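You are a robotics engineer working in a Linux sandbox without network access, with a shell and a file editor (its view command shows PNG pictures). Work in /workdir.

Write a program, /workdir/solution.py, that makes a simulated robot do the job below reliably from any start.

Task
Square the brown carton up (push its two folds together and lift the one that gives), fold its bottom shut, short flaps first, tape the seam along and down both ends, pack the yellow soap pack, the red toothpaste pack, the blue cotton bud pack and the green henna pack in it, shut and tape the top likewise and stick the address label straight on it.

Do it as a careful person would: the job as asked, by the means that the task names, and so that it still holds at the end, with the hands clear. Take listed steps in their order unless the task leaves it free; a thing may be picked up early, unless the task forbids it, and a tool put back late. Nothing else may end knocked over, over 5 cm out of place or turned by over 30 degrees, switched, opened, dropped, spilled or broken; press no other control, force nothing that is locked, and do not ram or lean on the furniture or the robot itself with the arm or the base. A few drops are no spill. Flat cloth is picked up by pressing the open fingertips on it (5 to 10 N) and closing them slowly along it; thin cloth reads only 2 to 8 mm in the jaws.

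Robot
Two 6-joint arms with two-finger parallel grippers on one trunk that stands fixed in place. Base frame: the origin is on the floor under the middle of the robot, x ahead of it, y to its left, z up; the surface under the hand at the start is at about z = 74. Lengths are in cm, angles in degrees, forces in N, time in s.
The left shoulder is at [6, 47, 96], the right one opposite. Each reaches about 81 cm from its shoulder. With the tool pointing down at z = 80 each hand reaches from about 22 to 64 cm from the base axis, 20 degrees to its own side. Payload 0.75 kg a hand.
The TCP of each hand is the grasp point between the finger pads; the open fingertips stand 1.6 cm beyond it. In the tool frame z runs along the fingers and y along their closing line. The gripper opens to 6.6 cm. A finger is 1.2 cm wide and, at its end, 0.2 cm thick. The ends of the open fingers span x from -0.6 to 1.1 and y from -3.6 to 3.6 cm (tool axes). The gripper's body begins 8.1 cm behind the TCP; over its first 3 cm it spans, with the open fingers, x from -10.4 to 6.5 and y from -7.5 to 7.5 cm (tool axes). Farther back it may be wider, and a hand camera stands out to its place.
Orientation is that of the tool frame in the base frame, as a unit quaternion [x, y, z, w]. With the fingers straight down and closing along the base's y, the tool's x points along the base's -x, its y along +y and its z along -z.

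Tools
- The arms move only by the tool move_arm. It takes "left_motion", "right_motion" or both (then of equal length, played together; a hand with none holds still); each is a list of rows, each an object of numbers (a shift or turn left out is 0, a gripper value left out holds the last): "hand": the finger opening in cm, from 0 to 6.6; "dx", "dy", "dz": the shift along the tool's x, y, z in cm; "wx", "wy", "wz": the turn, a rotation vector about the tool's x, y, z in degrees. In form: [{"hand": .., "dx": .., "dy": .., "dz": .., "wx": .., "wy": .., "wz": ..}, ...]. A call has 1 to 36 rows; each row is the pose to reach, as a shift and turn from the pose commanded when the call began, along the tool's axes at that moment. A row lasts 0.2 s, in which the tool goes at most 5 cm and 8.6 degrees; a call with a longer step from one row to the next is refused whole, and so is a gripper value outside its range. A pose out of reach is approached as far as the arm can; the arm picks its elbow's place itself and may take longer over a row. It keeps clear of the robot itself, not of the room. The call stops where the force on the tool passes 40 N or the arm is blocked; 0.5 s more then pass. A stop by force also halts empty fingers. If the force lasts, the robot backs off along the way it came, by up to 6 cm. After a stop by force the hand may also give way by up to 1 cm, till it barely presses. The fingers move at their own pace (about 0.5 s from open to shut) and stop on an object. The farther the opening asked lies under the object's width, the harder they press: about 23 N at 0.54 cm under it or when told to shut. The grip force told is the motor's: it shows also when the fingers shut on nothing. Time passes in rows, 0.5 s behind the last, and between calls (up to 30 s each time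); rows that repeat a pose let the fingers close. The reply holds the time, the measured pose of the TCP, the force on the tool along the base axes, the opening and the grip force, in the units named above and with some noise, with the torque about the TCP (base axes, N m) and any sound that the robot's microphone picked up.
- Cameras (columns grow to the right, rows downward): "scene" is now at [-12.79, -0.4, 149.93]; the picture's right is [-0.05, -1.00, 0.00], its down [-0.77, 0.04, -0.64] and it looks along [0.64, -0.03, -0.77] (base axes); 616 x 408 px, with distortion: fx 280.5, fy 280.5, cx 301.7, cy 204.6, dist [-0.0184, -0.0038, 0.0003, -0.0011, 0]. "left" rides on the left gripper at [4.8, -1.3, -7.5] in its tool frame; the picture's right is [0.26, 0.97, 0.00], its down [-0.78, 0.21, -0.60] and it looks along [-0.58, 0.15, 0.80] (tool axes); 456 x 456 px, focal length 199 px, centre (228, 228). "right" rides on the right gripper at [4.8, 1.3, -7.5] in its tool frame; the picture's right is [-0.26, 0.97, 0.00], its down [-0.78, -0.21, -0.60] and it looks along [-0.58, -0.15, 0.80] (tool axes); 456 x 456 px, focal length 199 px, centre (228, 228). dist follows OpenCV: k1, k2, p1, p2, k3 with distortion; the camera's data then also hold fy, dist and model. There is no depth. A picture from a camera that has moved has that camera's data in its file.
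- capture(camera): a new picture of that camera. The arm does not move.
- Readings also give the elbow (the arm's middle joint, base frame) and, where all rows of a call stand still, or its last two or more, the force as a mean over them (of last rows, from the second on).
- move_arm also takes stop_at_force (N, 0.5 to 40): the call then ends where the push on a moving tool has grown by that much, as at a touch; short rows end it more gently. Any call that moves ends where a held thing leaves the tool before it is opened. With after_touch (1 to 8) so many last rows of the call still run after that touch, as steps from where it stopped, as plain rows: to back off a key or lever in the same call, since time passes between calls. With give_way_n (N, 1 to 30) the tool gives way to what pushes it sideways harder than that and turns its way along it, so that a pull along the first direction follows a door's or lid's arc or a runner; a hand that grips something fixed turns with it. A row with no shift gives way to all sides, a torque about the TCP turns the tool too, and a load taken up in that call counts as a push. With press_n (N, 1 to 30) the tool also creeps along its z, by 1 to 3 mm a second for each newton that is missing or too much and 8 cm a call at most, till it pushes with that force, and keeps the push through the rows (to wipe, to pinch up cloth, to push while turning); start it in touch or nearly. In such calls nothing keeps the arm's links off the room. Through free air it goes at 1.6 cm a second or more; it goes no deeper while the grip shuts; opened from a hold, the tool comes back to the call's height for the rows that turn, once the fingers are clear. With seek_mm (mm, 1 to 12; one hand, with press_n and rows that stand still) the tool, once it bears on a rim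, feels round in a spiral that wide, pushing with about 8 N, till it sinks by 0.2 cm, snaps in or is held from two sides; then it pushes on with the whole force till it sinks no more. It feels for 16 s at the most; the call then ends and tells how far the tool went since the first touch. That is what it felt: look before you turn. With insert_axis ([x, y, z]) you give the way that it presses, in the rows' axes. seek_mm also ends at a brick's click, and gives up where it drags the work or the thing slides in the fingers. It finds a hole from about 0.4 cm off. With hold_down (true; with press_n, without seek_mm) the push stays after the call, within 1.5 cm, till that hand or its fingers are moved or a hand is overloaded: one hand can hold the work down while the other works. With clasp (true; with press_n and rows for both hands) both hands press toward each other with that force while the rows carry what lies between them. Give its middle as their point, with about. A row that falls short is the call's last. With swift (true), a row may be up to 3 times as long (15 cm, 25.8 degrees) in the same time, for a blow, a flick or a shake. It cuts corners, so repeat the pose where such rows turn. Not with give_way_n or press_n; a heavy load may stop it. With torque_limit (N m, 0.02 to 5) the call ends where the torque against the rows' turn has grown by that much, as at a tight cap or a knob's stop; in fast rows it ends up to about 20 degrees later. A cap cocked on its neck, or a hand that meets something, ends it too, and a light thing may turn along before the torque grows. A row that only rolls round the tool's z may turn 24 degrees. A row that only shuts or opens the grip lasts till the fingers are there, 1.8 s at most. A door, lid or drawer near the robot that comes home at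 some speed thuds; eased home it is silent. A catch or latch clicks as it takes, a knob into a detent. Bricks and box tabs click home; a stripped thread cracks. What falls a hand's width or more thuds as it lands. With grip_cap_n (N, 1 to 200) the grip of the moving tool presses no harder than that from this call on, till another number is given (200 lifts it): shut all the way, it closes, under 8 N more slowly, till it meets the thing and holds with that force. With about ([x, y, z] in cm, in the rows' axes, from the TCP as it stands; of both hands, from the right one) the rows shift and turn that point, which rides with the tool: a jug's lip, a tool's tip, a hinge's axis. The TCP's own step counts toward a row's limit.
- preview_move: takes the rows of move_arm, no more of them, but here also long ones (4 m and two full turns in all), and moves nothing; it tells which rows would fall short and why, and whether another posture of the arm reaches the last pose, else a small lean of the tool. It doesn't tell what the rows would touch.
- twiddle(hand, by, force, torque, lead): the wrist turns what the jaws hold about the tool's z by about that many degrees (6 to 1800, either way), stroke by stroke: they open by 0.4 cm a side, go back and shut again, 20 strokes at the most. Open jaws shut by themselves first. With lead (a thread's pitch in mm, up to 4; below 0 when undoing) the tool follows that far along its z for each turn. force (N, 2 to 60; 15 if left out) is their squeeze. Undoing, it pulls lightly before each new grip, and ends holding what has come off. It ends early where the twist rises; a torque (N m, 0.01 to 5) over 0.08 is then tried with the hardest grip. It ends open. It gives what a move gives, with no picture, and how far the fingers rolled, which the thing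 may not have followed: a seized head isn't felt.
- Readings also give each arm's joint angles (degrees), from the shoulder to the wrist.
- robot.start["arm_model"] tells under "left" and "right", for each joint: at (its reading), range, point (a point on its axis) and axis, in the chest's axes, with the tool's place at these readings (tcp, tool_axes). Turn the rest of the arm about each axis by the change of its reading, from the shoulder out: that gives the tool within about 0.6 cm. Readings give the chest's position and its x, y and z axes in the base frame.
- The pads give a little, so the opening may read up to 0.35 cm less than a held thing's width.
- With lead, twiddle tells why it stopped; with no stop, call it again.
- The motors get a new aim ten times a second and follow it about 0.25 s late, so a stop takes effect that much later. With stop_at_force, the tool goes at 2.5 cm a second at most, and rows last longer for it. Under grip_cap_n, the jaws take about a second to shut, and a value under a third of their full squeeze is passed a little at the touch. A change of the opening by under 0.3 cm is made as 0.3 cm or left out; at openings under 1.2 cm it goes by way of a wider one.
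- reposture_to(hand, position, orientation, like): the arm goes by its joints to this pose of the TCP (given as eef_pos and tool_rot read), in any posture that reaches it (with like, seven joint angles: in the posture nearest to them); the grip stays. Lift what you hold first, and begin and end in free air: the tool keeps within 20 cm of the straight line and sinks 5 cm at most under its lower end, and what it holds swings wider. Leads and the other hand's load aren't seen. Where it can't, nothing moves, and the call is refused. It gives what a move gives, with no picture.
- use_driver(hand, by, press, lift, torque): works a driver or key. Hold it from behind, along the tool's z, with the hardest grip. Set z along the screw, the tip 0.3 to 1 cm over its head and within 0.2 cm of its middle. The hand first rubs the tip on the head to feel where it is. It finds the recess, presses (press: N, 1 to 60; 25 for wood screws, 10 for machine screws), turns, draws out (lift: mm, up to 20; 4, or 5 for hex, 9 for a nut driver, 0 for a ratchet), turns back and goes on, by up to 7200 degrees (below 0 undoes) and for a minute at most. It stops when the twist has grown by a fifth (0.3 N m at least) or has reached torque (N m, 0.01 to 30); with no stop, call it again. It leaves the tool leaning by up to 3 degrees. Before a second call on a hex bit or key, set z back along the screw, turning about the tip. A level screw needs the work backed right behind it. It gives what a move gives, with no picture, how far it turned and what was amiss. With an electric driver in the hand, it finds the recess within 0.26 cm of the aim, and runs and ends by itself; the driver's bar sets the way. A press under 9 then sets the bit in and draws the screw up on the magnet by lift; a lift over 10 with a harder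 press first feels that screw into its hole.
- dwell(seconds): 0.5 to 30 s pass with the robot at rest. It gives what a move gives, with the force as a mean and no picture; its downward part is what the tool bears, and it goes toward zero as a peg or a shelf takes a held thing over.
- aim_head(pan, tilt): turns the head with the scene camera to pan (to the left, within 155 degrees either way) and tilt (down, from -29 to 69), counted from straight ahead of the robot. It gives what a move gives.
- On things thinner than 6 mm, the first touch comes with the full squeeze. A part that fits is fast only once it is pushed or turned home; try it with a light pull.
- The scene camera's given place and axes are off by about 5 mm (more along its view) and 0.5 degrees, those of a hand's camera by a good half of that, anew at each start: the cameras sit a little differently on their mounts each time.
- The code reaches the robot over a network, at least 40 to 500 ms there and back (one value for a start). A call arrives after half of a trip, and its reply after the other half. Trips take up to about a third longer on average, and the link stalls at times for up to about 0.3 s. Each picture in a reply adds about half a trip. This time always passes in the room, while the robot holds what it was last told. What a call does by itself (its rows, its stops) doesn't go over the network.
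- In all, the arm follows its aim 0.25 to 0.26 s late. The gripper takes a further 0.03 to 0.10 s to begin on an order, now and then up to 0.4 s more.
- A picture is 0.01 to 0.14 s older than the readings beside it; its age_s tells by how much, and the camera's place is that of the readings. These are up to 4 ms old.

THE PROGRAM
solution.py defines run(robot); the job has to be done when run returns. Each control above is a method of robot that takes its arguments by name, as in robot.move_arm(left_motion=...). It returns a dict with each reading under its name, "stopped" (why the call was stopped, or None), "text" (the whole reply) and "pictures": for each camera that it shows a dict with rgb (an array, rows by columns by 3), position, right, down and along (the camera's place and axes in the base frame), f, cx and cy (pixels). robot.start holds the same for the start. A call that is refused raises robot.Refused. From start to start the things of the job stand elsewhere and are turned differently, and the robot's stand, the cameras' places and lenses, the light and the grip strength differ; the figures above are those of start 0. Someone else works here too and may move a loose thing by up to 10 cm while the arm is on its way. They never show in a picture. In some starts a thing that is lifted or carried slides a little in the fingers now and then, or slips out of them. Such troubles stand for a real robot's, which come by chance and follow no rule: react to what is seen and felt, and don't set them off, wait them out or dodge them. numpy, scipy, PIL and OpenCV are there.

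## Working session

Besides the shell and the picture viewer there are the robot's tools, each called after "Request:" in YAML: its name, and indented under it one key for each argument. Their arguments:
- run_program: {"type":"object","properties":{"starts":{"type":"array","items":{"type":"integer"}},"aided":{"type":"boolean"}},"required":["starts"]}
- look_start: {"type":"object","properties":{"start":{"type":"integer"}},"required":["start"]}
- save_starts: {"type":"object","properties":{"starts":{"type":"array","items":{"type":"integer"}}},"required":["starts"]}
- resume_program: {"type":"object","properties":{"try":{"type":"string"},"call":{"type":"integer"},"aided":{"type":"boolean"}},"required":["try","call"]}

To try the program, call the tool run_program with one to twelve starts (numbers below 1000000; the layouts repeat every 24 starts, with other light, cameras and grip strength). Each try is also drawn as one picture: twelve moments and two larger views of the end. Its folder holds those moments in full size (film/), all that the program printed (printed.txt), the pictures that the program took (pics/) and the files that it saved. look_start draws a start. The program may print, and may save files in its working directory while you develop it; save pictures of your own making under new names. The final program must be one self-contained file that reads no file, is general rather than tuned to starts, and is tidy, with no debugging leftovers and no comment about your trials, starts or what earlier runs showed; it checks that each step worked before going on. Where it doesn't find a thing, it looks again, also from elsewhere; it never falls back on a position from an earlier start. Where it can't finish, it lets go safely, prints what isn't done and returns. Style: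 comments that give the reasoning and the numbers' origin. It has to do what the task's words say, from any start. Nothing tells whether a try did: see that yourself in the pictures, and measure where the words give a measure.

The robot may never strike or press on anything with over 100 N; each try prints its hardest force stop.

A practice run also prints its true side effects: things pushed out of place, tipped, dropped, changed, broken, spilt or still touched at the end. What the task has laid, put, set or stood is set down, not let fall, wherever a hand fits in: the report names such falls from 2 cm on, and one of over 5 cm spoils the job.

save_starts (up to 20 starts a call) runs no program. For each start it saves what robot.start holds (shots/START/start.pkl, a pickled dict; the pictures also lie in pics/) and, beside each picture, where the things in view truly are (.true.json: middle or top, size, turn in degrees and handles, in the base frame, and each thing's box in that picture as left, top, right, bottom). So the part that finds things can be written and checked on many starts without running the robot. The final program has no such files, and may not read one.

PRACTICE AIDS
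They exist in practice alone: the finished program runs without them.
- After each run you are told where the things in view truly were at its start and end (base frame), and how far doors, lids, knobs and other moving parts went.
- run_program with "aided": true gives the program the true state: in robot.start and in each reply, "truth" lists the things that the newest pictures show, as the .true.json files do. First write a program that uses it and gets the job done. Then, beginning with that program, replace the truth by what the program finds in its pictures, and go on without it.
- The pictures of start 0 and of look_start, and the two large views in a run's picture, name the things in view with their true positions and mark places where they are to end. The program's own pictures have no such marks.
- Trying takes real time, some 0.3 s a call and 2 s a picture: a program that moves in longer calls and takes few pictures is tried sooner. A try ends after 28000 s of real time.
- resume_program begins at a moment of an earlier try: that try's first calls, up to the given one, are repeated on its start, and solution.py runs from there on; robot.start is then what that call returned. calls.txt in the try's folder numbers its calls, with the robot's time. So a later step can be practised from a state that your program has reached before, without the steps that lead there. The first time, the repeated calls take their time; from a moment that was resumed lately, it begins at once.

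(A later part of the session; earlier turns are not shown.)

```bash
cd /workdir && cat -n src/job.py
```

```text
     1	
     2	
     3	# ---------------------------------------------------------------- the job
     4	
     5	TIP = vec(0.25, 0, 1.6)              # the middle of the fingers' ends, in the tool frame
     6	NO_FORCE = vec(0, 0, 0)
     7	STIFFNESS = vec(50, 260, 230, 60, 150, 10)      # of the joints in N m/rad, from their lag under known loads
     8	PARK = {side: (vec(40, 46 * SIDE[side], 104), aim(0, 65)) for side in SIDE}    # clear of the scene camera's view
     9	PACKS = {"soap": (8.5, 5.2, 3.2), "toothpaste": (13.5, 3.8, 3.2), "cotton buds": (8.0, 5.0, 3.6), "henna": (10.0, 5.0, 3.4)}
    10	# The tape gun's frame, as it lies: x from the handle to the nose, y toward the roll, z up.
    11	ROLLER = vec(14.2, -4.7, 0)
    12	GUN_GRIP = vec(-4.5, -1.8, -0.3)
    13	
    14	
    15	def together(steps):
    16	    """A list of {side: pose} as {side: list of poses}."""
    17	    return {side: [step[side] for step in steps] for side in steps[0]}
    18	
    19	
    20	def within_reach(side, points, R, axis, most=45, spare=3.0):
    21	    """R turned about the axis by the least angle that brings all fingertip points well within reach."""
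    22	    def to_spare(deg):
    23	        Q = turn(axis, deg) @ R
    24	        return min(arm_postures(side, p - Q @ TIP, Q)[1] for p in points)
    25	    angles = sorted(range(-most, most + 1), key=abs)
    26	    return turn(axis, next((a for a in angles if to_spare(a) >= spare), None) or
    27	                (0 if to_spare(0) >= spare else max(angles, key=to_spare))) @ R
    28	
    29	
    30	def gun_axes(along, pitch):
    31	    """The gun's axes when it is drawn toward that azimuth, its handle raised by pitch ahead of the roller."""
    32	    d = heading(along)
    33	    x, y = -cos(pitch) * d - sin(pitch) * UP, -sin(pitch) * d + cos(pitch) * UP
    34	    return np.column_stack([x, y, np.cross(x, y)])
    35	
    36	
    37	class Job:
    38	    def __init__(self, robot):
    39	        self.robot = robot
    40	        self.arms = Arms(robot)
    41	        self.eyes = Eyes(self.arms)
    42	        self.box = None
    43	
    44	    # ------------------------------------------------------------ moving
    45	
    46	    def touch(self, side, point, R, force=NO_FORCE, grip=None, at=TIP):
    47	        """The command that puts a point of the hand there and lets it push with that force. The force
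    48	        readings are mostly friction, but the joints are springs, so a force is a known lead of the command."""
    49	        q = posture(side, point - R @ at, R, near=self.arms.joints(side), margin=-10)
    50	        J = jacobian(side, q)
    51	        torque = (J[:3].T @ force + J[3:].T @ np.cross(R @ at, force)) / 100
    52	        return (*arm_chain(side, q + np.degrees(torque / STIFFNESS))[:2], grip)
    53	
    54	    def where(self, side, at=TIP):
    55	        p, R = self.arms.pose(side)
    56	        return p + R @ at
    57	
    58	    def go(self, **how):
    59	        why = self.arms.go(**how)
    60	        if why:
    61	            raise Trouble(why)
    62	
    63	    def travel(self, **how):
    64	        why = self.arms.travel(**how)
    65	        if why:
    66	            raise Trouble(why)
    67	
    68	    def shifted(self, side, by, grip=None):
    69	        return self.arms.cmd[side][0] + by, self.arms.cmd[side][1], grip
    70	
    71	    def settle(self, side, point, at=TIP, within=0.2):
    72	        """Friction leaves the hand short of its command; ask for the rest until it is there."""
    73	        for _ in range(3):
    74	            rest = point - self.where(side, at)
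    75	            if np.linalg.norm(rest) > within:
    76	                self.go(**{side: self.shifted(side, rest)})
    77	
    78	    def park(self, *sides):
    79	        self.travel(**{side: PARK[side] for side in sides or SIDE})
    80	
    81	    def look(self, expected=None):
    82	        self.box = self.eyes.carton(expected or self.box)
    83	        return self.box
    84	
    85	    def attempts(self, what, done, step, tries=3):
    86	        """Repeats a step until the picture after it shows it done."""
    87	        for attempt in range(tries):
    88	            if done():
    89	                return
    90	            try:
    91	                step(attempt)
    92	            except Trouble as trouble:
    93	                print(f"{what}: {trouble}")
    94	                self.withdraw()
    95	                self.look()
    96	        if not done():
    97	            raise Trouble(f"{what} did not work")
    98	
    99	    def withdraw(self):
   100	        """Lets go of the carton, backs each hand off upward and parks it."""
   101	        for side in SIDE:
   102	            p, R = self.arms.pose(side)
   103	            if p[2] < 101:
   104	                self.arms.go(hold=2, **{side: (p, R, max(self.arms.opening(side), 3))})
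   105	                back = p - 4 * R[:, 2]
   106	                self.arms.go(**{side: [(back, R), (vec(back[0], back[1] + 4 * SIDE[side], max(back[2], 101)), R)]})
   107	            self.arms.travel(**{side: PARK[side]})
   108	
   109	    # ------------------------------------------------------------ the steps
   110	
   111	    def survey(self):
   112	        self.park()
   113	        edge = self.eyes.survey()
   114	        # The hands press on the carton 7.5 cm from its middle, and that point must lie over the table.
   115	        # Nearer than 39 cm, the hand cameras would meet the robot's own platform.
   116	        x = max(39.0, edge + 8)
   117	        far = x - 39
   118	        self.flat_place = Carton(LYING, x - 1, 1.5, -90)
   119	        self.stand_place = Carton(INVERTED, x, -5, -90)
   120	        # The gun reaches both end walls only with the carton to the right, its far end turned right too.
   121	        self.tape_place = dict(x=x, y=-11 - 0.2 * far, yaw=-32 - 0.8 * far)
   122	        # The left hand reaches down into the carton only if it stands near the middle.
   123	        self.pack_place = dict(x=x, y=-2.5 + 0.75 * far, yaw=-20)
   124	        # The right wrist bends far enough to lay the label only if the seam points straight ahead.
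   125	        self.label_place = dict(x=42.5, y=-8, yaw=0)
   126	        self.box = self.eyes.flat_carton()
   127	
   128	    def square_up(self):
   129	        def step(attempt):
   130	            if self.box.corner > 12:
   131	                return self.overbend()
   132	            if not self.box.near(self.flat_place, 1.2, 4):
   133	                self.slide_flat()
   134	            if self.box.corner <= 12 and self.box.near(self.flat_place, 2.5, 10):
   135	                self.lift_fold(attempt)
   136	        self.attempts("squaring the carton up", lambda: self.box.corner > 85, step, tries=6)
   137	
   138	    def slide_flat(self):
   139	        """Draws the flat carton to where the hands have room beside both its folds."""
   140	        def hands(box, height, force):
   141	            middle = vec(box.x, box.y, TABLE) + WIDTH / 2 * box.u
   142	            poses = {}
   143	            for side, s in SIDE.items():
   144	                point = middle - s * 12 * box.u + (0.9 - 0.2 * s + height) * UP
   145	                R = aim(box.yaw + 90 - 90 * s, dips[side])
   146	                poses[side] = self.touch(side, point, R, -force * UP, 5)
   147	            return poses
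   148	        dips = {}
   149	        for side, s in SIDE.items():
   150	            point = vec(self.box.x, self.box.y, TABLE + 6) + (WIDTH / 2 - s * 12) * self.box.u
   151	            R = within_reach(side, [point], aim(self.box.yaw + 90 - 90 * s, 80), self.box.n, most=30)
   152	            dips[side] = math.degrees(math.atan2(-R[2, 2], s * R[:, 2] @ self.box.u))
   153	        start, goal = self.box, self.flat_place
   154	        self.travel(**hands(start, 6, 0))
   155	        self.go(step=1.5, **hands(start, 0, 6))
   156	        held = {side: self.where(side) - start.centre * vec(1, 1, 0) for side in SIDE}
   157	        self.go(step=1, swing=3, **together([hands(start.between(goal, k), 0, 6) for k in (0.5, 1)]))
   158	        goal = start.between(goal, 1)
   159	        for _ in range(2):
   160	            self.go(**{side: self.shifted(side, level(goal.centre + turn(UP, goal.yaw - start.yaw) @ held[side]
   161	                                                      - self.where(side))) for side in SIDE})
   162	        self.go(step=1.5, **{side: self.shifted(side, 9 * UP) for side in SIDE})
   163	        self.park()
   164	        self.look(goal)
   165	
   166	    def lift_fold(self, attempt):
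   167	        """Pushes the two folds together and lifts the right one. The left fingers make a ramp, the right
   168	        ones stand nearly upright: an overhang on the left or a ramp on the right would lock the carton flat."""
   169	        box = self.box
   170	        u = box.u
   171	        left_fold = vec(box.x, box.y, TABLE) - LENGTH / 2 * u
   172	        right_fold = left_fold + (LENGTH + WIDTH) * u
   173	        ramp = aim(box.yaw, 61 - attempt, -90)
   174	        hook = lambda dip: aim(box.yaw + 180, dip, 90)
   175	        def outside(height):
   176	            return dict(left=self.touch("left", left_fold - 1.4 * u + height * UP, ramp, grip=0),
   177	                        right=self.touch("right", right_fold + 1.4 * u + height * UP, hook(76), grip=0))
   178	        self.travel(**outside(7))
   179	        self.go(step=2, **outside(-0.4))
   180	        stop, fold = self.where("left"), self.where("right") - 2.6 * u
   181	        harder = 1 + 0.1 * attempt
   182	        self.go(step=0.6, left=[self.touch("left", stop, ramp, f * harder * u - 8 * UP) for f in (0, 12)],
   183	                right=[self.touch("right", fold, hook(76), -f * harder * u + up * UP) for f, up in ((3, 0), (15, 8))])
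   184	        stop, fold = self.where("left"), self.where("right")
   185	        # The push that the creases need falls fast as the carton opens. Late on, both hands move to the
   186	        # right with it, which takes the left one away from the packs.
   187	        for angle, push, dip, shift in ((6, 15, 76, 0), (10, 14, 74, 0), (16, 9, 72, 0), (25, 6, 70, 0),
   188	                                        (40, 4, 70, 0), (60, 3, 70, 4), (72, 3, 70, 7)):
   189	            push *= harder
   190	            point = (fold + WIDTH * ((cos(angle) - 1) * u + (sin(angle) - sin(2)) * UP) + shift * u
   191	                     - 1.5 * np.clip((angle - 25) / 35, 0, 1) * UP)
   192	            brace = max(push - 3, 0) * u + (5 * u if shift else -6 * UP)
   193	            self.go(step=1, swing=5, left=self.touch("left", stop + shift * u + (0.6 * UP if shift else 0), ramp, brace),
   194	                    right=self.touch("right", point, hook(dip), -push * u + (10 if angle < 45 else 5) * UP))
   195	        self.go(step=1, right=self.shifted("right", 9 * u))
   196	        self.go(step=2, left=[self.shifted("left", -2.5 * u + UP), self.shifted("left", -4 * u + 14 * UP)],
   197	                right=[self.shifted("right", 2 * u + UP), self.shifted("right", 3 * u + 8 * UP)])
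   198	        self.park()
   199	        self.look(box.but(x=box.x + 7 * u[0], y=box.y + 7 * u[1], corner=25))
   200	
   201	    def overbend(self):
   202	        """The creases spring back by about 44 degrees, so the carton is bent on to their stop at 135.
   203	        The raised fold rides between the open right fingers, and the left ones keep the carton from sliding."""
   204	        box = self.box
   205	        u = box.u
   206	        foot = vec(box.x, box.y, TABLE + CARD) - LENGTH / 2 * u
   207	        room = np.clip(foot[1] - 1.5, 0, 5)
   208	
   209	        def fold(angle, shift):
   210	            return (foot + (LENGTH + shift) * u + WIDTH * (cos(angle) * u + sin(angle) * UP)
   211	                    + CARD * (UP + math.tan(math.radians(min(angle, 100) / 2)) * u))
   212	
   213	        def stop(shift, dip, gap=0.0, height=0.8, force=4):
   214	            return self.touch("left", foot + (shift - 0.6 - gap) * u + height * UP, aim(box.yaw, dip, -90), force * u, 0)
   215	
   216	        R = aim(box.yaw + 180, 55, 90)
   217	        dip = np.interp(box.corner, (45, 90), (61, 45))
   218	        beside = lambda depth: self.touch("right", fold(box.corner, 0) + depth * R[:, 2], R, grip=6)
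   219	        self.travel(then=dict(left=[stop(0, dip), stop(room, 52), stop(room, 45)]), left=stop(0, dip, 2, 12, 0), right=beside(-8))
   220	        self.go(step=2, left=[stop(0, dip, 1.2, 0.5, 0), stop(0, dip, 0, 0.5, 0)], right=[beside(-2), beside(2.5)])
   221	        for angle, share, left_dip, dip, press in ((box.corner + 6, 0, dip, 55, 0), (45, 0.25, 61, 55, 0), (60, 0.5, 58, 55, 2),
   222	                                                   (75, 0.75, 50, 55, 4), (90, 1, 45, 55, 6), (96, 1, 45, 55, 7),
   223	                                                   (105, 1, 0, 55, 7), (120, 1, 0, 60, 5), (143, 1, 0, 70, 3),
   224	                                                   (115, 1, 0, 60, 0), (90, 1, 0, 55, 0)):
   225	            if left_dip and angle < box.corner + 6:
   226	                continue
   227	            if angle == 105:
   228	                self.go(step=1.5, left=[self.shifted("left", -6 * u + 3 * UP), self.shifted("left", -12 * u + 16 * UP)])
   229	            # With the jaws 4 cm open, the fold touches the upper finger and the wall the lower one's end.
   230	            R = aim(box.yaw + 180, dip, 90)
   231	            wall = max(angle, dip)
   232	            point = (fold(angle, share * room) - 4 * cos(dip) / sin(wall) * (cos(wall) * u + sin(wall) * UP)
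   233	                     + 2 * (cos(dip) * UP - sin(dip) * u))
   234	            force = (2 * (cos(angle) * UP - sin(angle) * u) + (4 * UP if angle < 70 else 0)
   235	                     - press * (cos(angle) * u + sin(angle) * UP if angle < 125 else UP))
   236	            hands = dict(right=self.touch("right", point, R, force, 4))
   237	            if left_dip:
   238	                hands["left"] = stop(share * room, left_dip)
   239	            why = self.arms.go(step=1, swing=5, **hands)
   240	            if why and angle != 143:
   241	                raise Trouble(why)
   242	        self.go(step=1.5, right=self.shifted("right", 8 * u + 6 * UP))
   243	        self.park()
   244	        self.look(box.but(x=box.x + room * u[0], y=box.y + room * u[1], corner=91))
   245	
   246	    def stand_up(self):
   247	        """Clasps the end walls and turns the carton bottom up: the two left fingers turn it, and it pivots
   248	        on the closed right ones."""
   249	        def step(attempt):
   250	            start, goal = self.box, self.stand_place.but(corner=self.box.corner)
   251	
   252	            def hands(k, force, gap=0.0, lift=0.0):
   253	                yaw = start.yaw + k * (goal.yaw - start.yaw)
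   254	                u = heading(yaw)
< truncated lines 255-376 >
... + 6 * back, under[1])})
   377	                self.go(step=1.5, **{side: under})
   378	                self.go(step=1, **{side: way})
   379	                if side == "right":
   380	                    self.go(step=1.5, left=[self.shifted("left", 3 * UP - 1.5 * box.u), self.shifted("left", 14 * UP - 5 * box.u)])
   381	            self.go(step=1.5, **together([{side: self.on_long_flap(side, *how) for side in SIDE} for how in self.UNFOLD]))
   382	            self.park()
   383	            self.look(box.but(flaps=(88, 100, 46, 46)))
   384	        self.attempts("folding the top shut", lambda: min(self.box.flaps[2:]) > 30, step)
   385	
   386	    # ------------------------------------------------------------ taping
   387	
   388	    def take_gun(self):
   389	        """Takes the handle like a pencil, close to the roll. The gun then tips in the jaws until the
   390	        handle's end rests against the hand, which makes the hold firm."""
   391	        for attempt in range(3):
   392	            centre, yaw = self.eyes.gun()
   393	            R = aim(yaw, 48, 180)
   394	            grip = centre + turn(UP, yaw) @ GUN_GRIP
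   395	            self.travel(right=(grip + 12 * UP, R, 6))
   396	            self.go(right=(grip + 4 * UP, R))
   397	            centre, yaw = self.eyes.gun_close(centre, yaw)
   398	            R = aim(yaw, 48, 180)
   399	            grip = centre + turn(UP, yaw) @ GUN_GRIP
   400	            self.go(right=(grip - 0.4 * UP, R))
   401	            self.settle("right", grip, at=NO_FORCE, within=0.15)
   402	            self.go(hold=3, right=(None, None, 0))
   403	            self.gun_home = centre, yaw
   404	            self.go(step=1.5, right=(grip + 15 * UP, R))
   405	            self.roller, self.gun_in_hand = self.eyes.held_gun()
   406	            return
   407	
   408	    def with_gun(self, point, axes, force=NO_FORCE):
   409	        return self.touch("right", point, axes @ self.gun_in_hand.T, force, at=self.roller)
   410	
   411	    def put_gun_back(self):
   412	        centre, yaw = self.gun_home
   413	        axes = turn(UP, yaw)
   414	        place = centre + axes @ ROLLER
   415	        self.travel(right=self.with_gun(place + 13 * UP, axes))
   416	        self.roller, self.gun_in_hand = self.eyes.held_gun()
   417	        self.go(step=1.5, right=self.with_gun(place + 3 * UP, axes))
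   418	        self.arms.go(step=0.7, right=self.with_gun(place - 0.3 * UP, axes))
   419	        self.go(hold=2, right=(None, None, 5))
   420	        self.go(right=self.shifted("right", 9 * UP - 4 * self.arms.cmd["right"][1][:, 2]))
   421	        self.park("right")
   422	
   423	    def tape(self):
   424	        """One strip: up the far wall, along the seam and down the near wall. The left hand holds the flaps
   425	        shut and braces the carton, first at the near end and, once the tape has passed the middle, from the side."""
   426	        def step(attempt):
   427	            box = self.box
   428	            u, n, top = box.u, box.n, box.top
   429	            over_end = aim(box.yaw, 45)
   430	            end_hold = lambda lift, force, grip: self.touch("left", top - 7.5 * u + lift * UP, over_end, force, grip)
   431	            from_side = aim(box.yaw - 46, 40)
   432	            side_hold = lambda off, force: self.touch("left", top + 3 * u + 5.8 * n + off, from_side, force, 0)
   433	            self.take_gun()
   434	
   435	            def roller(along, height, pitch, force=NO_FORCE):
   436	                return self.with_gun(top - along * u + height * UP + 0.4 * n, gun_axes(box.yaw + 180, pitch), force)
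   437	            self.travel(left=end_hold(10, NO_FORCE, 6.6))
   438	            self.go(step=1, left=[end_hold(3, NO_FORCE, 6.6), end_hold(0, -10 * UP, 5.5)])
   439	            way = [roller(-13, -4, 106), roller(0, 1, 80), roller(11, 1, 35), roller(13, -4, 25)]
   440	            self.travel(then=dict(right=way), right=roller(-15, 6, 84))
   441	            # The roller is 1.2 cm in radius. Tape sticks only under a firm press, and only if the gun leans
   442	            # over the roller far enough for the plate behind it to clear the card.
   443	            self.go(step=1.5, right=[roller(-15, 2, 92), roller(-14.3, -4, 104)])
   444	            self.go(step=0.7, right=roller(-12.55, -4, 105, -7 * u), left=end_hold(0, -12 * UP + 5 * u, 5.5))
   445	            self.go(step=0.7, right=[roller(-12.55, 0, 104, -7 * u), roller(-12.55, 1.5, 102, -5 * u)])
   446	            self.go(step=0.7, right=[roller(-12.2, 3, 100, -2 * u), roller(-10, 2.6, 95, -2 * UP)], left=end_hold(0, -10 * UP, 5.5))
   447	            self.go(step=1, right=[roller(-8, 1.5, 90, -5 * UP), roller(2, 1.5, 80, -5 * UP - u)])
   448	            self.go(left=[self.shifted("left", 3.5 * UP), self.shifted("left", 4 * UP - 3 * u + 12 * n, 0)])
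   449	            self.travel(left=side_hold(3 * UP + 4 * n, NO_FORCE))
   450	            self.go(step=1, left=[side_hold(2 * UP, NO_FORCE), side_hold(0, -12 * UP)])
   451	            self.go(step=0.8, right=[roller(6, 1.5, 60, -5 * UP - 2 * u), roller(10.5, 1.8, 34, -4 * UP - 2 * u)])
   452	            self.go(step=0.4, right=[roller(12.2, 1.8, 27, -2 * UP - u), roller(12.5, 0.8, 25, -2 * UP + 3 * u)])
   453	            self.go(step=0.5, right=[roller(12.5, -0.5, 23, 8 * u), roller(12.5, -3.5, 23, 8 * u - UP)],
   454	                    left=side_hold(0, -12 * UP - 6 * u))
   455	            # The tape parts at the blade once the gun has drawn some 8 cm of it free.
   456	            self.arms.go(step=1, right=[roller(14, -3.5, 40), roller(17, -3, 58)], left=side_hold(0, -12 * UP))
   457	            self.arms.go(step=2, right=roller(17, 8, 60))
   458	            self.go(left=[self.shifted("left", 4 * UP), self.shifted("left", 8 * UP + 8 * n)])
   459	            self.park("left")
   460	            self.travel(right=self.with_gun(top + 12 * UP - 12 * n - 4 * u, gun_axes(box.yaw + 180, 65)))
   461	            self.put_gun_back()
   462	            self.look(box.but(flaps=(90, 90, 90, 90)))
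   463	        self.attempts("taping", lambda: min(self.box.flaps[2:]) > 80, step, tries=2)
   464	
   465	    # ------------------------------------------------------------ filling
   466	
   467	    def turn_over(self):
   468	        """Clasps the long walls and turns the carton end over end: the right hand rolls, the left is the pivot."""
   469	        def step(attempt):
   470	            start, goal = self.box, Carton(UPRIGHT, **self.pack_place)
   471	
   472	            def hands(k, force, gap=0.0, lift=0.0):
   473	                box = start.between(goal, k)
   474	                rolled = turn(box.n, 180 * (k - 1))
   475	                clear = max((RIM_LONG + FLAP_LONG) * cos(180 * k), -(RIM_LONG + CARD) * cos(180 * k)) + 11.35 * sin(180 * k)
   476	                c = vec(box.x, box.y, TABLE + clear + lift) + rolled @ UP
   477	                return dict(left=self.touch("left", c + (8.25 + gap) * box.n, aim(box.yaw - 64, 32), -force * box.n, 0),
   478	                            right=self.touch("right", c - (8.25 + gap) * box.n, rolled @ aim(box.yaw + 90, 28 * (2 * k - 1)),
   479	                                             force * box.n, 6.6))
   480	            way = together([hands(k, 10, lift=3) for k in np.linspace(0, 1, 13)])
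   481	            self.travel(then=way, **hands(0, 0, 3.5, 8))
   482	            self.go(**hands(0, 0, 2.5))
   483	            self.go(step=1, **hands(0, 10))
   484	            self.go(step=2, swing=7, **way)
   485	            self.go(step=0.7, **hands(1, 10))
   486	            self.go(step=1, **hands(1, 0, 3))
   487	            self.go(**hands(1, 0, 5, 14))
   488	            self.park()
   489	            self.look(goal)
   490	        self.attempts("turning the carton over", lambda: self.box.stance == UPRIGHT, step)
   491	
   492	    def spread_long_flaps(self):
   493	        """Bends both long flaps outward, since the hand is as wide as the carton."""
   494	        def step(attempt):
   495	            box = self.box
   496	
   497	            def hands(angle, radius, gap, force=0.0):
   498	                poses = {}
   499	                for side, which in (("left", LEFT), ("right", RIGHT)):
   500	                    point, normal = box.on_flap(which, angle, radius)
   501	                    R = aim(box.yaw - 90 * SIDE[side], 68, 90)
   502	                    if side == "left":
   503	                        R = turn(box.n, -15) @ R
   504	                    poses[side] = self.touch(side, point - (CARD + gap) * normal, R, force * normal, 0)
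   505	                return poses
   506	            way = together([hands(*how) for how in ((0, 5, 2.8), (0, 5, 1.5), (-30, 5, 0.5), (-55, 5, 0), (-95, 5, 0, 2))])
   507	            self.travel(then=way, **hands(0, 11, 3))
   508	            self.go(step=1, **way)
   509	            self.go(step=1.5, **together([hands(-70, 6, 1), hands(-50, 8, 2), hands(-15, 13, 1)]))
   510	            self.park()
   511	            self.look(box.but(flaps=(0, 0, -48, -48)))
   512	        self.attempts("spreading the flaps", lambda: max(self.box.flaps[2:]) < -30, step)
   513	
   514	    def pack(self, name, aside, floor):
   515	        """Two packs side by side and two on top of them, all lengthwise and toward the near end, so that
   516	        the far flap can swing down past them."""
   517	        length, width, height = PACKS[name]
   518	        centre, yaw = self.eyes.pack(name)
   519	        for attempt in range(3):
   520	            grip = centre + (height / 2 - 0.5) * UP
   521	            R = within_reach("left", [grip + 16 * UP], aim(yaw, 82), heading(yaw + 90), most=20)
   522	            self.travel(left=(grip + 12 * UP, R, 6.6))
   523	            self.go(left=(grip + 4 * UP, R))
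   524	            centre, yaw = self.eyes.pack_close(name, centre, yaw)
   525	            grip = centre + (height / 2 - 0.5) * UP
   526	            R = turn(UP, wrap(yaw + 90 - azimuth(R[:, 1]))) @ R
   527	            self.go(left=(grip + 3 * UP, R))
   528	            self.settle("left", grip + 3 * UP, at=NO_FORCE)
   529	            self.go(step=1, left=self.shifted("left", -3 * UP))
   530	            self.go(hold=3, left=(None, None, 0))
   531	            if abs(self.arms.opening("left") - width) < 0.45:
   532	                break
   533	        self.go(left=(vec(grip[0], grip[1], 94), R))
   534	        box = self.look()
   535	        # The hand leans toward the carton's middle, so that the outer finger's knuckle clears the wall.
   536	        R = turn(box.u, math.copysign(10, aside)) @ turn(UP, box.yaw - yaw) @ R
   537	        place = box.centre - 2.3 * box.u + aside * box.n + (floor + height - 0.5 - RIM_SHORT) * UP
   538	        above = lambda z: (place - (z - place[2]) * vec(*(R[:2, 2] * 0.3), -1), R)
   539	        self.go(left=above(94))
   540	        self.go(step=1.5, left=above(88))
   541	        lag = level(above(88)[0] - self.arms.pose("left")[0])
   542	        self.go(step=1, left=(place + lag, R))
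   543	        self.go(hold=2, left=(None, None, width + 0.8))
   544	        self.go(step=2, left=above(95))
   545	        self.go(left=self.shifted("left", vec(0, 22, 3)))
   546	
   547	    def fill(self):
   548	        self.shift_to(self.pack_place)
   549	        self.spread_long_flaps()
   550	        for name, aside, floor in zip(PACKS, (2.7, -3.0, 2.9, -3.0), (0.1, 0.1, 3.3, 3.3)):
   551	            self.park("left")
   552	            self.pack(name, aside, floor)
   553	        self.park("left")
   554	        self.look()
   555	
   556	    # ------------------------------------------------------------ the label
   557	
   558	    def label(self):
   559	        """Takes the label by the end that overhangs its feeder and lays it along the seam on the right flap."""
   560	        centre, yaw = self.eyes.label()
   561	        along = heading(yaw)
   562	        R = aim(yaw, 20 + 2 * np.clip(46.5 - centre[0], 0, 6), 90)
   563	        pinch = centre - (5.7 - 1.7) * along
   564	        q = arm_postures("right", pinch - 4 * along + 8 * UP - R @ TIP, R)[0][1]
   565	        self.arms.repost("right", q)
   566	        self.go(right=self.touch("right", pinch - 4 * along, R, grip=3))
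   567	        self.settle("right", pinch - 4 * along)
   568	        self.go(step=1, right=self.shifted("right", 4 * along))
   569	        self.go(hold=3, right=(None, None, 0))
   570	        self.go(step=0.7, right=[self.shifted("right", -back * along + up * UP) for back, up in ((1, 2), (3, 5), (4, 9))])
   571	        box = self.box
   572	        R = aim(box.yaw, 14, 90)
   573	        place = box.top - 3.6 * box.n - 4.8 * box.u
   574	        self.go(step=2, right=[(vec(42, -35, 98), None), self.touch("right", place + 9 * UP + box.u, R)])
   575	        self.go(step=0.7, right=[self.touch("right", place + up * UP + 0.15 * up * box.u, R) for up in (5, 0.7)])
   576	        from_side = aim(box.yaw - 60, 45)
   577	        dab = lambda along, aside, lift, force=0: self.touch("left", box.top + along * box.u + aside * box.n + lift * UP,
   578	                                                             from_side, -force * UP, 0)
   579	        self.travel(left=dab(3.5, -2.6, 6))
   580	        self.go(step=1, left=dab(3.5, -2.6, 0, 6))
   581	        self.go(hold=2, right=(None, None, 1))
   582	        self.go(step=0.7, right=[self.shifted("right", -4.5 * box.u), self.shifted("right", -7 * box.u + 5 * UP)])
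   583	        self.go(right=[self.shifted("right", 10 * UP), self.shifted("right", 10 * UP + vec(12, -28, 0))])
   584	        self.go(step=1, left=dab(3.5, -2.6, 3))
   585	        for along in (1.5, -1.5, -4.3):
   586	            self.go(step=1.5, left=[dab(along, -3.6, 2.5), dab(along, -3.6, 0, 5), dab(along, -3.6, 2.5)])
   587	        self.go(left=self.shifted("left", 8 * UP))
   588	        self.park("left")
   589	        self.look()
   590	
   591	    def steps(self):
   592	        to_taping = lambda: self.shift_to(self.tape_place)
   593	        return [("finding the carton", self.survey),
   594	                ("squaring the carton up", self.square_up),
   595	                ("standing it bottom up", self.stand_up),
   596	                ("folding the bottom's short flaps", self.fold_bottom_short_flaps),
   597	                ("moving it for taping", to_taping),
   598	                ("folding the bottom's long flaps", self.fold_bottom_long_flaps),
   599	                ("taping the bottom", self.tape),
   600	                ("turning it over", self.turn_over),
   601	                ("packing", self.fill),
   602	                ("moving it for taping", to_taping),
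   603	                ("folding the top shut", self.fold_top),
   604	                ("taping the top", self.tape),
   605	                ("moving it for the label", lambda: self.shift_to(self.label_place)),
   606	                ("sticking the label on", self.label)]
```

```bash
cd /workdir && cat src/dev.py && cat mk.sh && cat lg.py && cat m.py && cat dry2.py && ls runs | tail -5
```

```text
# ======== development only
import pickle, sys
np.set_printoptions(precision=1, suppress=True, linewidth=200)
FULL={"soap":"yellow soap pack","toothpaste":"red toothpaste pack","cotton buds":"blue cotton bud pack","henna":"green henna pack"}
def fmt(b): return f"{b.stance[:3]} {b.x:.1f},{b.y:.1f} y{b.yaw:.0f} c{b.corner:.0f} f{'/'.join(f'{a:.0f}' for a in b.flaps)}"
def true_carton(truth,expected):
    T={t['name'][13:]:t for t in truth if t['name'].startswith('brown carton ')}
    th=next(((180-T[n]['now'] if n[0]=='b' else T[n]['now']) for n in ('left wall','right wall','back wall') if n in T),90)
    w=vec(cos(th),0,sin(th)); U=vec(1,0,0); V=vec(0,1,0); P=[];Q=[]
    for n,t in T.items():
        k=n.split()
        if k[-1]!='flap': continue
        m={'left':-11*U,'right':11*U,'front':-7.5*w,'back':7.5*w}[k[0]]; e=(4.8 if k[0] in('front','back') else 4.42)*(1 if k[1]=='top' else -1)
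        out={'left':vec(-sin(th),0,cos(th)),'right':vec(sin(th),0,-cos(th)),'front':vec(0,0,-1),'back':vec(0,0,1)}[k[0]]
        ax=np.cross(V*np.sign(e),-out); p=m+e*V+0.175*out
        P+=[p+5*ax,p-5*ax]; Q+=[vec(*t['pivot'])+5*vec(*t['axis']),vec(*t['pivot'])-5*vec(*t['axis'])]
    if len(P)<4: return None
    P=np.array(P);Q=np.array(Q); R=Rot.align_vectors(Q-Q.mean(0),P-P.mean(0))[0].as_matrix(); c=Q.mean(0)-R@P.mean(0)
    u,v,n=R.T
    if abs(v[2])<0.5:
        m=c-7.5*R@w; b=Carton(LYING,m[0],m[1],azimuth(u),th); b.tilt=math.degrees(math.acos(min(1,n[2]))); return b
    s=1 if wrap(azimuth(u)-expected.yaw)**2<90**2 else -1
    end='top' if v[2]>0 else 'bottom'; L=np.cross(UP,s*u)@n>0
    order=(('left','right') if s>0 else ('right','left'))+(('back','front') if L else ('front','back'))
    fl=[T[f'{o} {end} flap']['now'] if f'{o} {end} flap' in T else e for o,e in zip(order,expected.flaps)]
    a=R@w; k=(azimuth(a)-azimuth(s*u))%180
    b=Carton(UPRIGHT if v[2]>0 else INVERTED,c[0],c[1],expected.yaw+wrap(azimuth(s*u)-expected.yaw),k,fl); b.tilt=math.degrees(math.acos(min(1,abs(v[2])))); b.z=c[2]
    return b
def true_gun(g,R):
    c=vec(*g['centre']); h=vec(*g['handles'][0])
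    G=Rot.align_vectors([unit(c-h),-R[:,1]],[unit([9.4,1.7,0]),[0,1,0]],weights=[100,1])[0].as_matrix()
    return c+G@ROLLER,G
class TruthEyes:
    def __init__(s,arms): s.arms=arms; s.robot=arms.robot
    def T(s,cam='scene'): return {t['name']:t for t in s.robot.capture(camera=cam)['truth']}
    def survey(s):
        s.arms.last=s.robot.aim_head(pan=0,tilt=48); b=s.T()['beige parts board']
        return b['centre'][0]-(21.5 if abs(b['yaw'])>45 else 12)
    def flat_carton(s): return s.carton(Carton(LYING,40,0,-90,2))
    def carton(s,expected):
        b=true_carton(s.T().values(),expected); print('  ',fmt(b),f't{b.tilt:.0f}' if b.tilt>2 else ''); return b
    def gun(s): g=s.T()['red tape gun']; return vec(*g['centre']),g['yaw']
    def gun_close(s,c,yaw):
        g=s.T('right').get('red tape gun'); return (vec(*g['centre']),g['yaw']) if g else (c,yaw)
    def held_gun(s):
        s.T('right'); g=s.T().get('red tape gun')
        if not g: print('   gun unseen'); return vec(12.5,3.5,14.2),aim(0,38,180).T
        p,R=s.arms.pose('right'); r,G=true_gun(g,R); H=R.T@G
        print('   gun',R.T@(r-p),f'{math.degrees(math.acos(H[2,0])):.0f}'); return R.T@(r-p),H
    def pack(s,name): t=s.T()[FULL[name]]; return vec(*t['centre']),wrap(t['yaw']+30,180)-30
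    def pack_close(s,name,c,yaw):
        t=s.T('left').get(FULL[name]); return (vec(*t['centre']),yaw+wrap(t['yaw']-yaw,180)) if t else (c,yaw)
    def label(s): t=s.T()['address label']; return vec(*t['centre']),t['yaw']+90
class Log:
    def __init__(s,robot): s.r=robot; s.start=robot.start; s.Refused=robot.Refused; s.log=[]; s.job=None; s.memo=None
    def __getattr__(s,n):
        f=getattr(s.r,n)
        def g(**k):
            before=dict(s.job.arms.cmd) if s.job else None
            r=f(**k)
            e={a:b for a,b in r.items() if a not in('pictures','text')}
            fr=sys._getframe(1); st=[]
            while fr: st.append((fr.f_code.co_name,fr.f_lineno)); fr=fr.f_back
            e.update(call=n,args=k,cmd0=before,memo=s.memo,stack=st[:9]); s.memo=None
            if n=='capture':
                e['pic']=dict(r['pictures'][k['camera']]); e['cmd0']=before
                if not FAKE: e['pic']['rgb']=cv2.imencode('.png',e['pic']['rgb'])[1].tobytes()
                fr=sys._getframe(1)
                while fr:
                    if 'expected' in fr.f_locals and fr.f_locals['expected'] is not None: b=fr.f_locals['expected']; e['expected']=(b.stance,b.x,b.y,b.yaw,b.corner,b.flaps); break
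                    fr=fr.f_back
            if r.get('heard') and VERB: print('   heard',str(r['heard'])[:20],BASE+len(s.log)+1)
            s.log.append(e)
            return r
        return g
FAKE=False; VERB=False; BASE=0; FIRST=0; LAST=99; STATE=None
def enc(v):
    if isinstance(v,Carton): return ('C',v.stance,float(v.x),float(v.y),float(v.yaw),float(v.corner),tuple(map(float,v.flaps)))
    if isinstance(v,np.ndarray): return ('A',v.tolist())
    if isinstance(v,dict): return ('D',{k:enc(x) for k,x in v.items()})
    if isinstance(v,(tuple,list)): return ('T',[enc(x) for x in v])
    return ('V',v.item() if isinstance(v,np.generic) else v)
def dec(v):
    return Carton(*v[1:]) if v[0]=='C' else np.array(v[1]) if v[0]=='A' else {k:dec(x) for k,x in v[1].items()} if v[0]=='D' else tuple(dec(x) for x in v[1]) if v[0]=='T' else v[1]
def run(robot):
    L=Log(robot); job=Job(L); L.job=job
    if STATE:
        S=dec(STATE); job.arms.cmd=S.pop('cmd'); job.eyes.__dict__.update(S.pop('eyes')); job.__dict__.update(S); open('base.txt','w').write(str(BASE))
    try:
        for i,(name,f) in enumerate(job.steps()):
            if i<FIRST: continue
            if i>FIRST or i==0:
                if i:
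                    S={k:v for k,v in job.__dict__.items() if k not in('robot','arms','eyes')}; S['cmd']=job.arms.cmd
                    S['eyes']={k:v for k,v in job.eyes.__dict__.items() if k in getattr(job.eyes,'KEEP',())}
                    L.memo=(i,enc(S)); job.arms.last=L.dwell(seconds=0.5)
            if i>LAST: break
            print(f"#{i} {name[:22]} @{BASE+len(L.log)} t={job.arms.last.get('t',0):.0f}")
            f()
    except Trouble as t: print('FAILED',str(t)[:200])
    finally:
        if not FAKE: pickle.dump(L.log,open('log.pkl','wb'))
#!/bin/bash
# mk.sh [truth|see] [RUN STAGE] [LAST] : builds solution.py for development
cd /workdir; M=$1
python3 - "$@" <<'P' > exp/_cfg.py
import sys,glob,pickle,os
a=sys.argv[1:]
if a[0]=='truth': print('Eyes=TruthEyes')
if len(a)>2 and a[1]!='-':
    d=glob.glob(f'runs/{int(a[1]):03d}_*')[0]; L=pickle.load(open(d+'/log.pkl','rb')); base=int(open(d+'/base.txt').read()) if os.path.exists(d+'/base.txt') else 0
    k,e=next((k,e) for k,e in enumerate(L) if e.get('memo') and e['memo'][0]==int(a[2]))
    print(f"STATE={e['memo'][1]!r}\nBASE={base+k+1}\nFIRST={a[2]}"); print('resume',d,base+k+1,file=sys.stderr)
if len(a)>3: print(f'LAST={a[3]}')
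P
E=src/eyes.py; [ -f $E ] || E=
cat src/core.py src/model.py $E src/job.py src/dev.py exp/_cfg.py $EXTRA > solution.py; python3 -m py_compile solution.py
#!/usr/bin/env python3
"""lg.py RUN from to : list calls"""
import sys,pickle,glob,os,numpy as np
from scipy.spatial.transform import Rotation as Rot
np.set_printoptions(precision=1,suppress=True,linewidth=220)
def load(r):
    d=glob.glob(f'/workdir/runs/{int(r):03d}_*')[0]; L=pickle.load(open(d+'/log.pkl','rb')); base=int(open(d+'/base.txt').read()) if os.path.exists(d+'/base.txt') else 0
    src=open(d+'/solution.py').read().split('\n'); off=next(i for i,l in enumerate(src) if '- the job' in l)-2
    return d,L,base,off
def ang(r): return ' '.join(f"{''.join(w[0] for w in t['name'].split()[2:])}{t['now']:.0f}" for t in sorted(r.get('truth',[]),key=lambda t:t['name']) if 'now' in t and (abs(t['now'])>3) and t['name'].split()[2:] not in (['back','wall'],['right','wall']))
if __name__=='__main__':
    d,L,base,off=load(sys.argv[1]); a,b=int(sys.argv[2]),int(sys.argv[3]); sides=sys.argv[4] if len(sys.argv)>4 else ''
    for k,e in enumerate(L):
        n=base+k+1
        if not a<=n<=b: continue
        nm,l=next(((n_,l) for n_,l in e['stack'] if n_ not in('g','play','go','travel','repost','park','settle','T','picture','shot')),('?',0))
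        o=f"{n} {nm[:8]}:{l-off} "+(e['args']['camera'] if e['call']=='capture' else '' if e['call']=='move_arm' else e['call'][:6])
        if e.get('stopped'): o+=' STOP '+e['stopped'][15:60]
        if e.get('heard'): o+=' '+str(e['heard'])[:12]
        nxt=L[k+1]['cmd0'] if k+1<len(L) else None
        for s in('left','right'):
            if s+'_eef_pos' in e and (s+'_motion' in e['args'] or s[0] in sides):
                p=np.array(e[s+'_eef_pos']); R=Rot.from_quat(e[s+'_tool_rot']).as_matrix(); o+=f" {s[0]}{p+R@[.25,0,1.6]}"+(f"e{p-nxt[s][0]}" if nxt else '')+f"o{e[s+'_opening']:.1f}"
        T={t['name']:t for t in e.get('truth',[])}; c=T.get('brown carton')
        if c: o+=f" C{c['centre']}y{c['yaw']:.0f}t{c.get('tilt')}"
        if 'a' in sides: o+=' '+ang(e)
        for key in sys.argv[5:]:
            for nme,t in T.items():
                if key in nme: o+=f" {key}{t['centre']}y{t.get('yaw')}t{t.get('tilt')}"
        print(o)
#!/usr/bin/env python3
"""m.py out cols scale file[:x0,y0,x1,y1][@rot] ... : montage"""
import sys
from PIL import Image, ImageDraw
out,cols,scale=sys.argv[1],int(sys.argv[2]),float(sys.argv[3])
ims=[]
import os
if os.path.exists("/workdir/v/"+out+".png"): os.remove("/workdir/v/"+out+".png")
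for a in sys.argv[4:]:
    rot=0;g=1
    if '^' in a: a,g=a.split('^'); g=float(g)
    if '@' in a: a,rot=a.split('@'); rot=int(rot)
    box=None
    if ':' in a: a,b=a.split(':'); box=tuple(map(int,b.split(',')))
    m=Image.open(a).convert('RGB')
    if box: m=m.crop(box)
    if rot: m=m.rotate(rot,expand=True)
    if g!=1: m=m.point(lambda v:int(255*(v/255)**(1/g)))
    m=m.resize((int(m.width*scale),int(m.height*scale)),Image.LANCZOS)
    ImageDraw.Draw(m).text((2,2),a.split('/')[-1][:-4],fill=(255,255,0))
    ims.append(m)
w=max(m.width for m in ims);h=max(m.height for m in ims)
W=Image.new('RGB',(w*cols,h*((len(ims)+cols-1)//cols)))
for i,m in enumerate(ims): W.paste(m,(i%cols*w,i//cols*h))
W.save('/workdir/v/'+out+'.png'); print(W.size)
#!/usr/bin/env python3
"""dry2.py START [first last] : whole job on a kinematic stand-in; reports reach, joint margins, near misses"""
import sys,pickle,glob,json,numpy as np,math,linecache
from scipy.spatial.transform import Rotation as Rot
from dry import hand_points
G={}; exec(compile(open('/workdir/solution.py').read(),'solution.py','exec'),G); G['FAKE']=True
globals().update({k:G[k] for k in 'vec Carton LYING INVERTED UPRIGHT turn UP aim ROLLER arm_postures JOINT_LO JOINT_HI angle_between FULL PACKS wrap heading'.split()})
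S=int(sys.argv[1]); T={}
for f in glob.glob(f'/workdir/shots/{S}/pics/*.true.json'):
    d=json.load(open(f)); d=d if isinstance(d,list) else d.get('things',d)
    for t in d: T[t['name']]=t
lab=T['address label']; gy=lab['yaw']+90
GUN=(vec(*lab['centre'])+turn(UP,gy)@vec(-3.2,13.8,-4.6),gy)
OFF,H=vec(12.5,3.5,14.2),aim(0,38,180).T
GP=np.array([(3.6+5.3*G['cos'](a),1+5.3*G['sin'](a),z) for a in range(0,360,20) for z in (-2.9,2.9)]+[(x,y,z) for x in (-15,-11,-7) for y in (-2.9,-.7) for z in (-1.5,1.5)]+[(x,y,z) for x in (4,7,10,13) for y in (-4.6,-3,-0.7) for z in (-2.9,2.9)])
class DryEyes:
    def __init__(s,arms): s.arms=arms
    def survey(s):
        b=T.get('beige parts board',dict(centre=[48.8],yaw=90)); e=b['centre'][0]-(21.5 if abs(b['yaw'])>45 else 12)
        F.boxes['leaflet']=(vec(e+49,3,88),(3,20,15),turn([0,1,0],17)); return e
    def flat_carton(s):
        t=T.get('brown carton',dict(centre=[45,4],yaw=-90)); return s.carton(Carton(LYING,*t['centre'][:2],t['yaw'],2))
    def carton(s,b): F.box=b; return b
    def gun(s): return GUN
    def gun_close(s,c,y): return c,y
    def held_gun(s): F.carry=OFF+(GP-ROLLER)@H.T; return OFF,H
    def pack(s,n): t=T[FULL[n]]; F.width=PACKS[n][1]; F.boxes.pop(n[:4],0); return vec(*t['centre']),wrap(t['yaw']+30,180)-30
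    def pack_close(s,n,c,y): return c,y
    def label(s): return vec(*lab['centre']),gy
    def __getattr__(s,n):
        if n=='KEEP' or n.startswith('__'): raise AttributeError
        return lambda *a,**k: True
class Fake:
    class Refused(Exception): pass
    def __init__(s):
        s.start=pickle.load(open(f'/workdir/shots/{S}/start.pkl','rb')); s.t=0; s.box=None; s.carry=None; s.width=0
        s.cmd={k:(vec(*s.start[k+'_eef_pos']),Rot.from_quat(s.start[k+'_tool_rot']).as_matrix()) for k in('left','right')}
        s.q={k:np.delete(np.array(s.start[k+'_joint angles']),2) for k in s.cmd}; s.g={k:6.6 for k in s.cmd}
        I=np.eye(3); R=turn(UP,gy)
        s.boxes=dict(table=(vec(0,0,64),(200,200,10),I),platform=(vec(0,0,73),(17,60,10),I),roll=(GUN[0]+R@vec(3.6,1,0),(5,5,2.9),R),feeder=(vec(*lab['centre'])+R@vec(3,0,-4),(5.5,5,4),R))
        for n,f in FULL.items(): t=T[f]; s.boxes[n[:4]]=(vec(*t['centre']),np.array(t['size'])/2,turn(UP,t['yaw']))
    def reply(s):
        r=dict(stopped=None,t=s.t)
        for k,(p,R) in s.cmd.items():
            r[k+'_eef_pos']=list(p); r[k+'_tool_rot']=list(Rot.from_matrix(R).as_quat()); r[k+'_joint angles']=list(np.insert(s.q[k],2,0)); r[k+'_opening']=max(s.g[k],s.width if k=='left' else 0)
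        r['heard']='rip snap'
        return r
    def dwell(s,seconds): return s.reply()
    def aim_head(s,**k): return s.reply()
    def reposture_to(s,hand,position,orientation,like):
        q=np.delete(np.array(like),2); print(f'      repost {hand} dq={np.round(q-s.q[hand])} {s.at()[0]}')
        s.cmd[hand]=(np.array(position),Rot.from_quat(orientation).as_matrix()); s.q[hand]=q; s.t+=3; return s.reply()
    def at(s):
        fr=sys._getframe(2); st=[]
        while fr: st.append((fr.f_code.co_name,fr.f_lineno)); fr=fr.f_back
        free=any(n=='travel' for n,_ in st); n,l=next((n,l) for n,l in st if n not in('g','play','go','travel','repost','park','settle','move_arm','reposture_to'))
        return f"{n}:{l-OFFSET}{'T' if free else ''}",free
    def move_arm(s,**kw):
        out=[]; clouds={}; where,free=s.at()
        n=max(len(v) for k,v in kw.items() if k.endswith('_motion')); s.t+=0.2*n+1
        boxes=dict(s.boxes); pan=s.box.panels() if s.box else []
        for k in s.cmd:
            rows=kw.get(k+'_motion'); p0,R0=s.cmd[k]
            HP=lambda: np.r_[hand_points(s.g[k]),s.carry if k=='right' and s.carry is not None else np.zeros((0,3))]
            if not rows: clouds[k]=[p0+HP()@R0.T]*n; continue
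            spare=99; marg=999; pitch=999; jump=0; low={}; clouds[k]=[]; pp,RR=p0,R0
            for r in rows:
                p=p0+R0@np.array([r.get(a,0) for a in('dx','dy','dz')]); R=R0@Rot.from_rotvec([r.get(a,0) for a in('wx','wy','wz')],degrees=True).as_matrix()
                if np.linalg.norm(p-pp)>5 or angle_between(R,RR)>8.6: out.append('STEP TOO LONG')
                pp,RR=p,R; s.g[k]=r.get('hand',s.g[k])
                if k=='right' and s.g[k]>4: s.carry=None
                both,sp=arm_postures(k,p,R); q=min(both,key=lambda q:np.abs(q-s.q[k]).sum())
                spare=min(spare,sp); m=np.minimum(q-JOINT_LO,JOINT_HI-q)
                if m.min()<marg: marg=m.min(); mj=m.argmin()+1
                pitch=min(pitch,abs(q[4])); jump=max(jump,np.abs(q-s.q[k]).max()); s.q[k]=q
                P=p+HP()@R.T; clouds[k].append(P); Q=P if free else P[16:]
                for nm,(c,h,M) in boxes.items():
                    if nm=='roll' and s.carry is not None: continue
                    d=np.abs((Q-c)@M)-h; d=np.where((d<0).all(1),d.max(1),np.linalg.norm(np.maximum(d,0),axis=1)).min(); low[nm]=min(low.get(nm,99),d)
                if free:
                    for o,a,b,t in pan:
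                        X=Q-o; e=X-np.clip(X@a/(a@a),0,1)[:,None]*a-np.clip(X@b/(b@b),0,1)[:,None]*b; low['CARTON']=min(low.get('CARTON',99),np.linalg.norm(e,axis=1).min())
            s.cmd[k]=(p,R)
            lim=2.5 if free else 0.8
            fl=[f'sp{spare:.1f}']*int(spare<2)+[f'm{marg:.0f}(j{mj})']*int(marg<7)+[f'pit{pitch:.0f}']*int(pitch<10)+[f'jmp{jump:.0f}']*int(jump>20)+[f'{a}={b:.1f}' for a,b in low.items() if b<lim]
            if fl: out.append(k[0]+' '+' '.join(fl))
        hh=min(np.linalg.norm(a[::2,None]-b[None,::2],axis=2).min() for a,b in zip(*clouds.values()))
        if hh<4: out.append(f'HANDS {hh:.1f}')
        if out: print(f"   {where} "+' | '.join(out))
        return s.reply()
OFFSET=next(i for i,l in enumerate(open('/workdir/solution.py')) if '- the job' in l)-2
F=Fake(); G['Eyes']=DryEyes; G['STATE']=None; G['FIRST']=0; G['LAST']=99; G['run'](F); print('time',F.t)
045_start2
046_start2
047_start2
048_start2
049_start2
```

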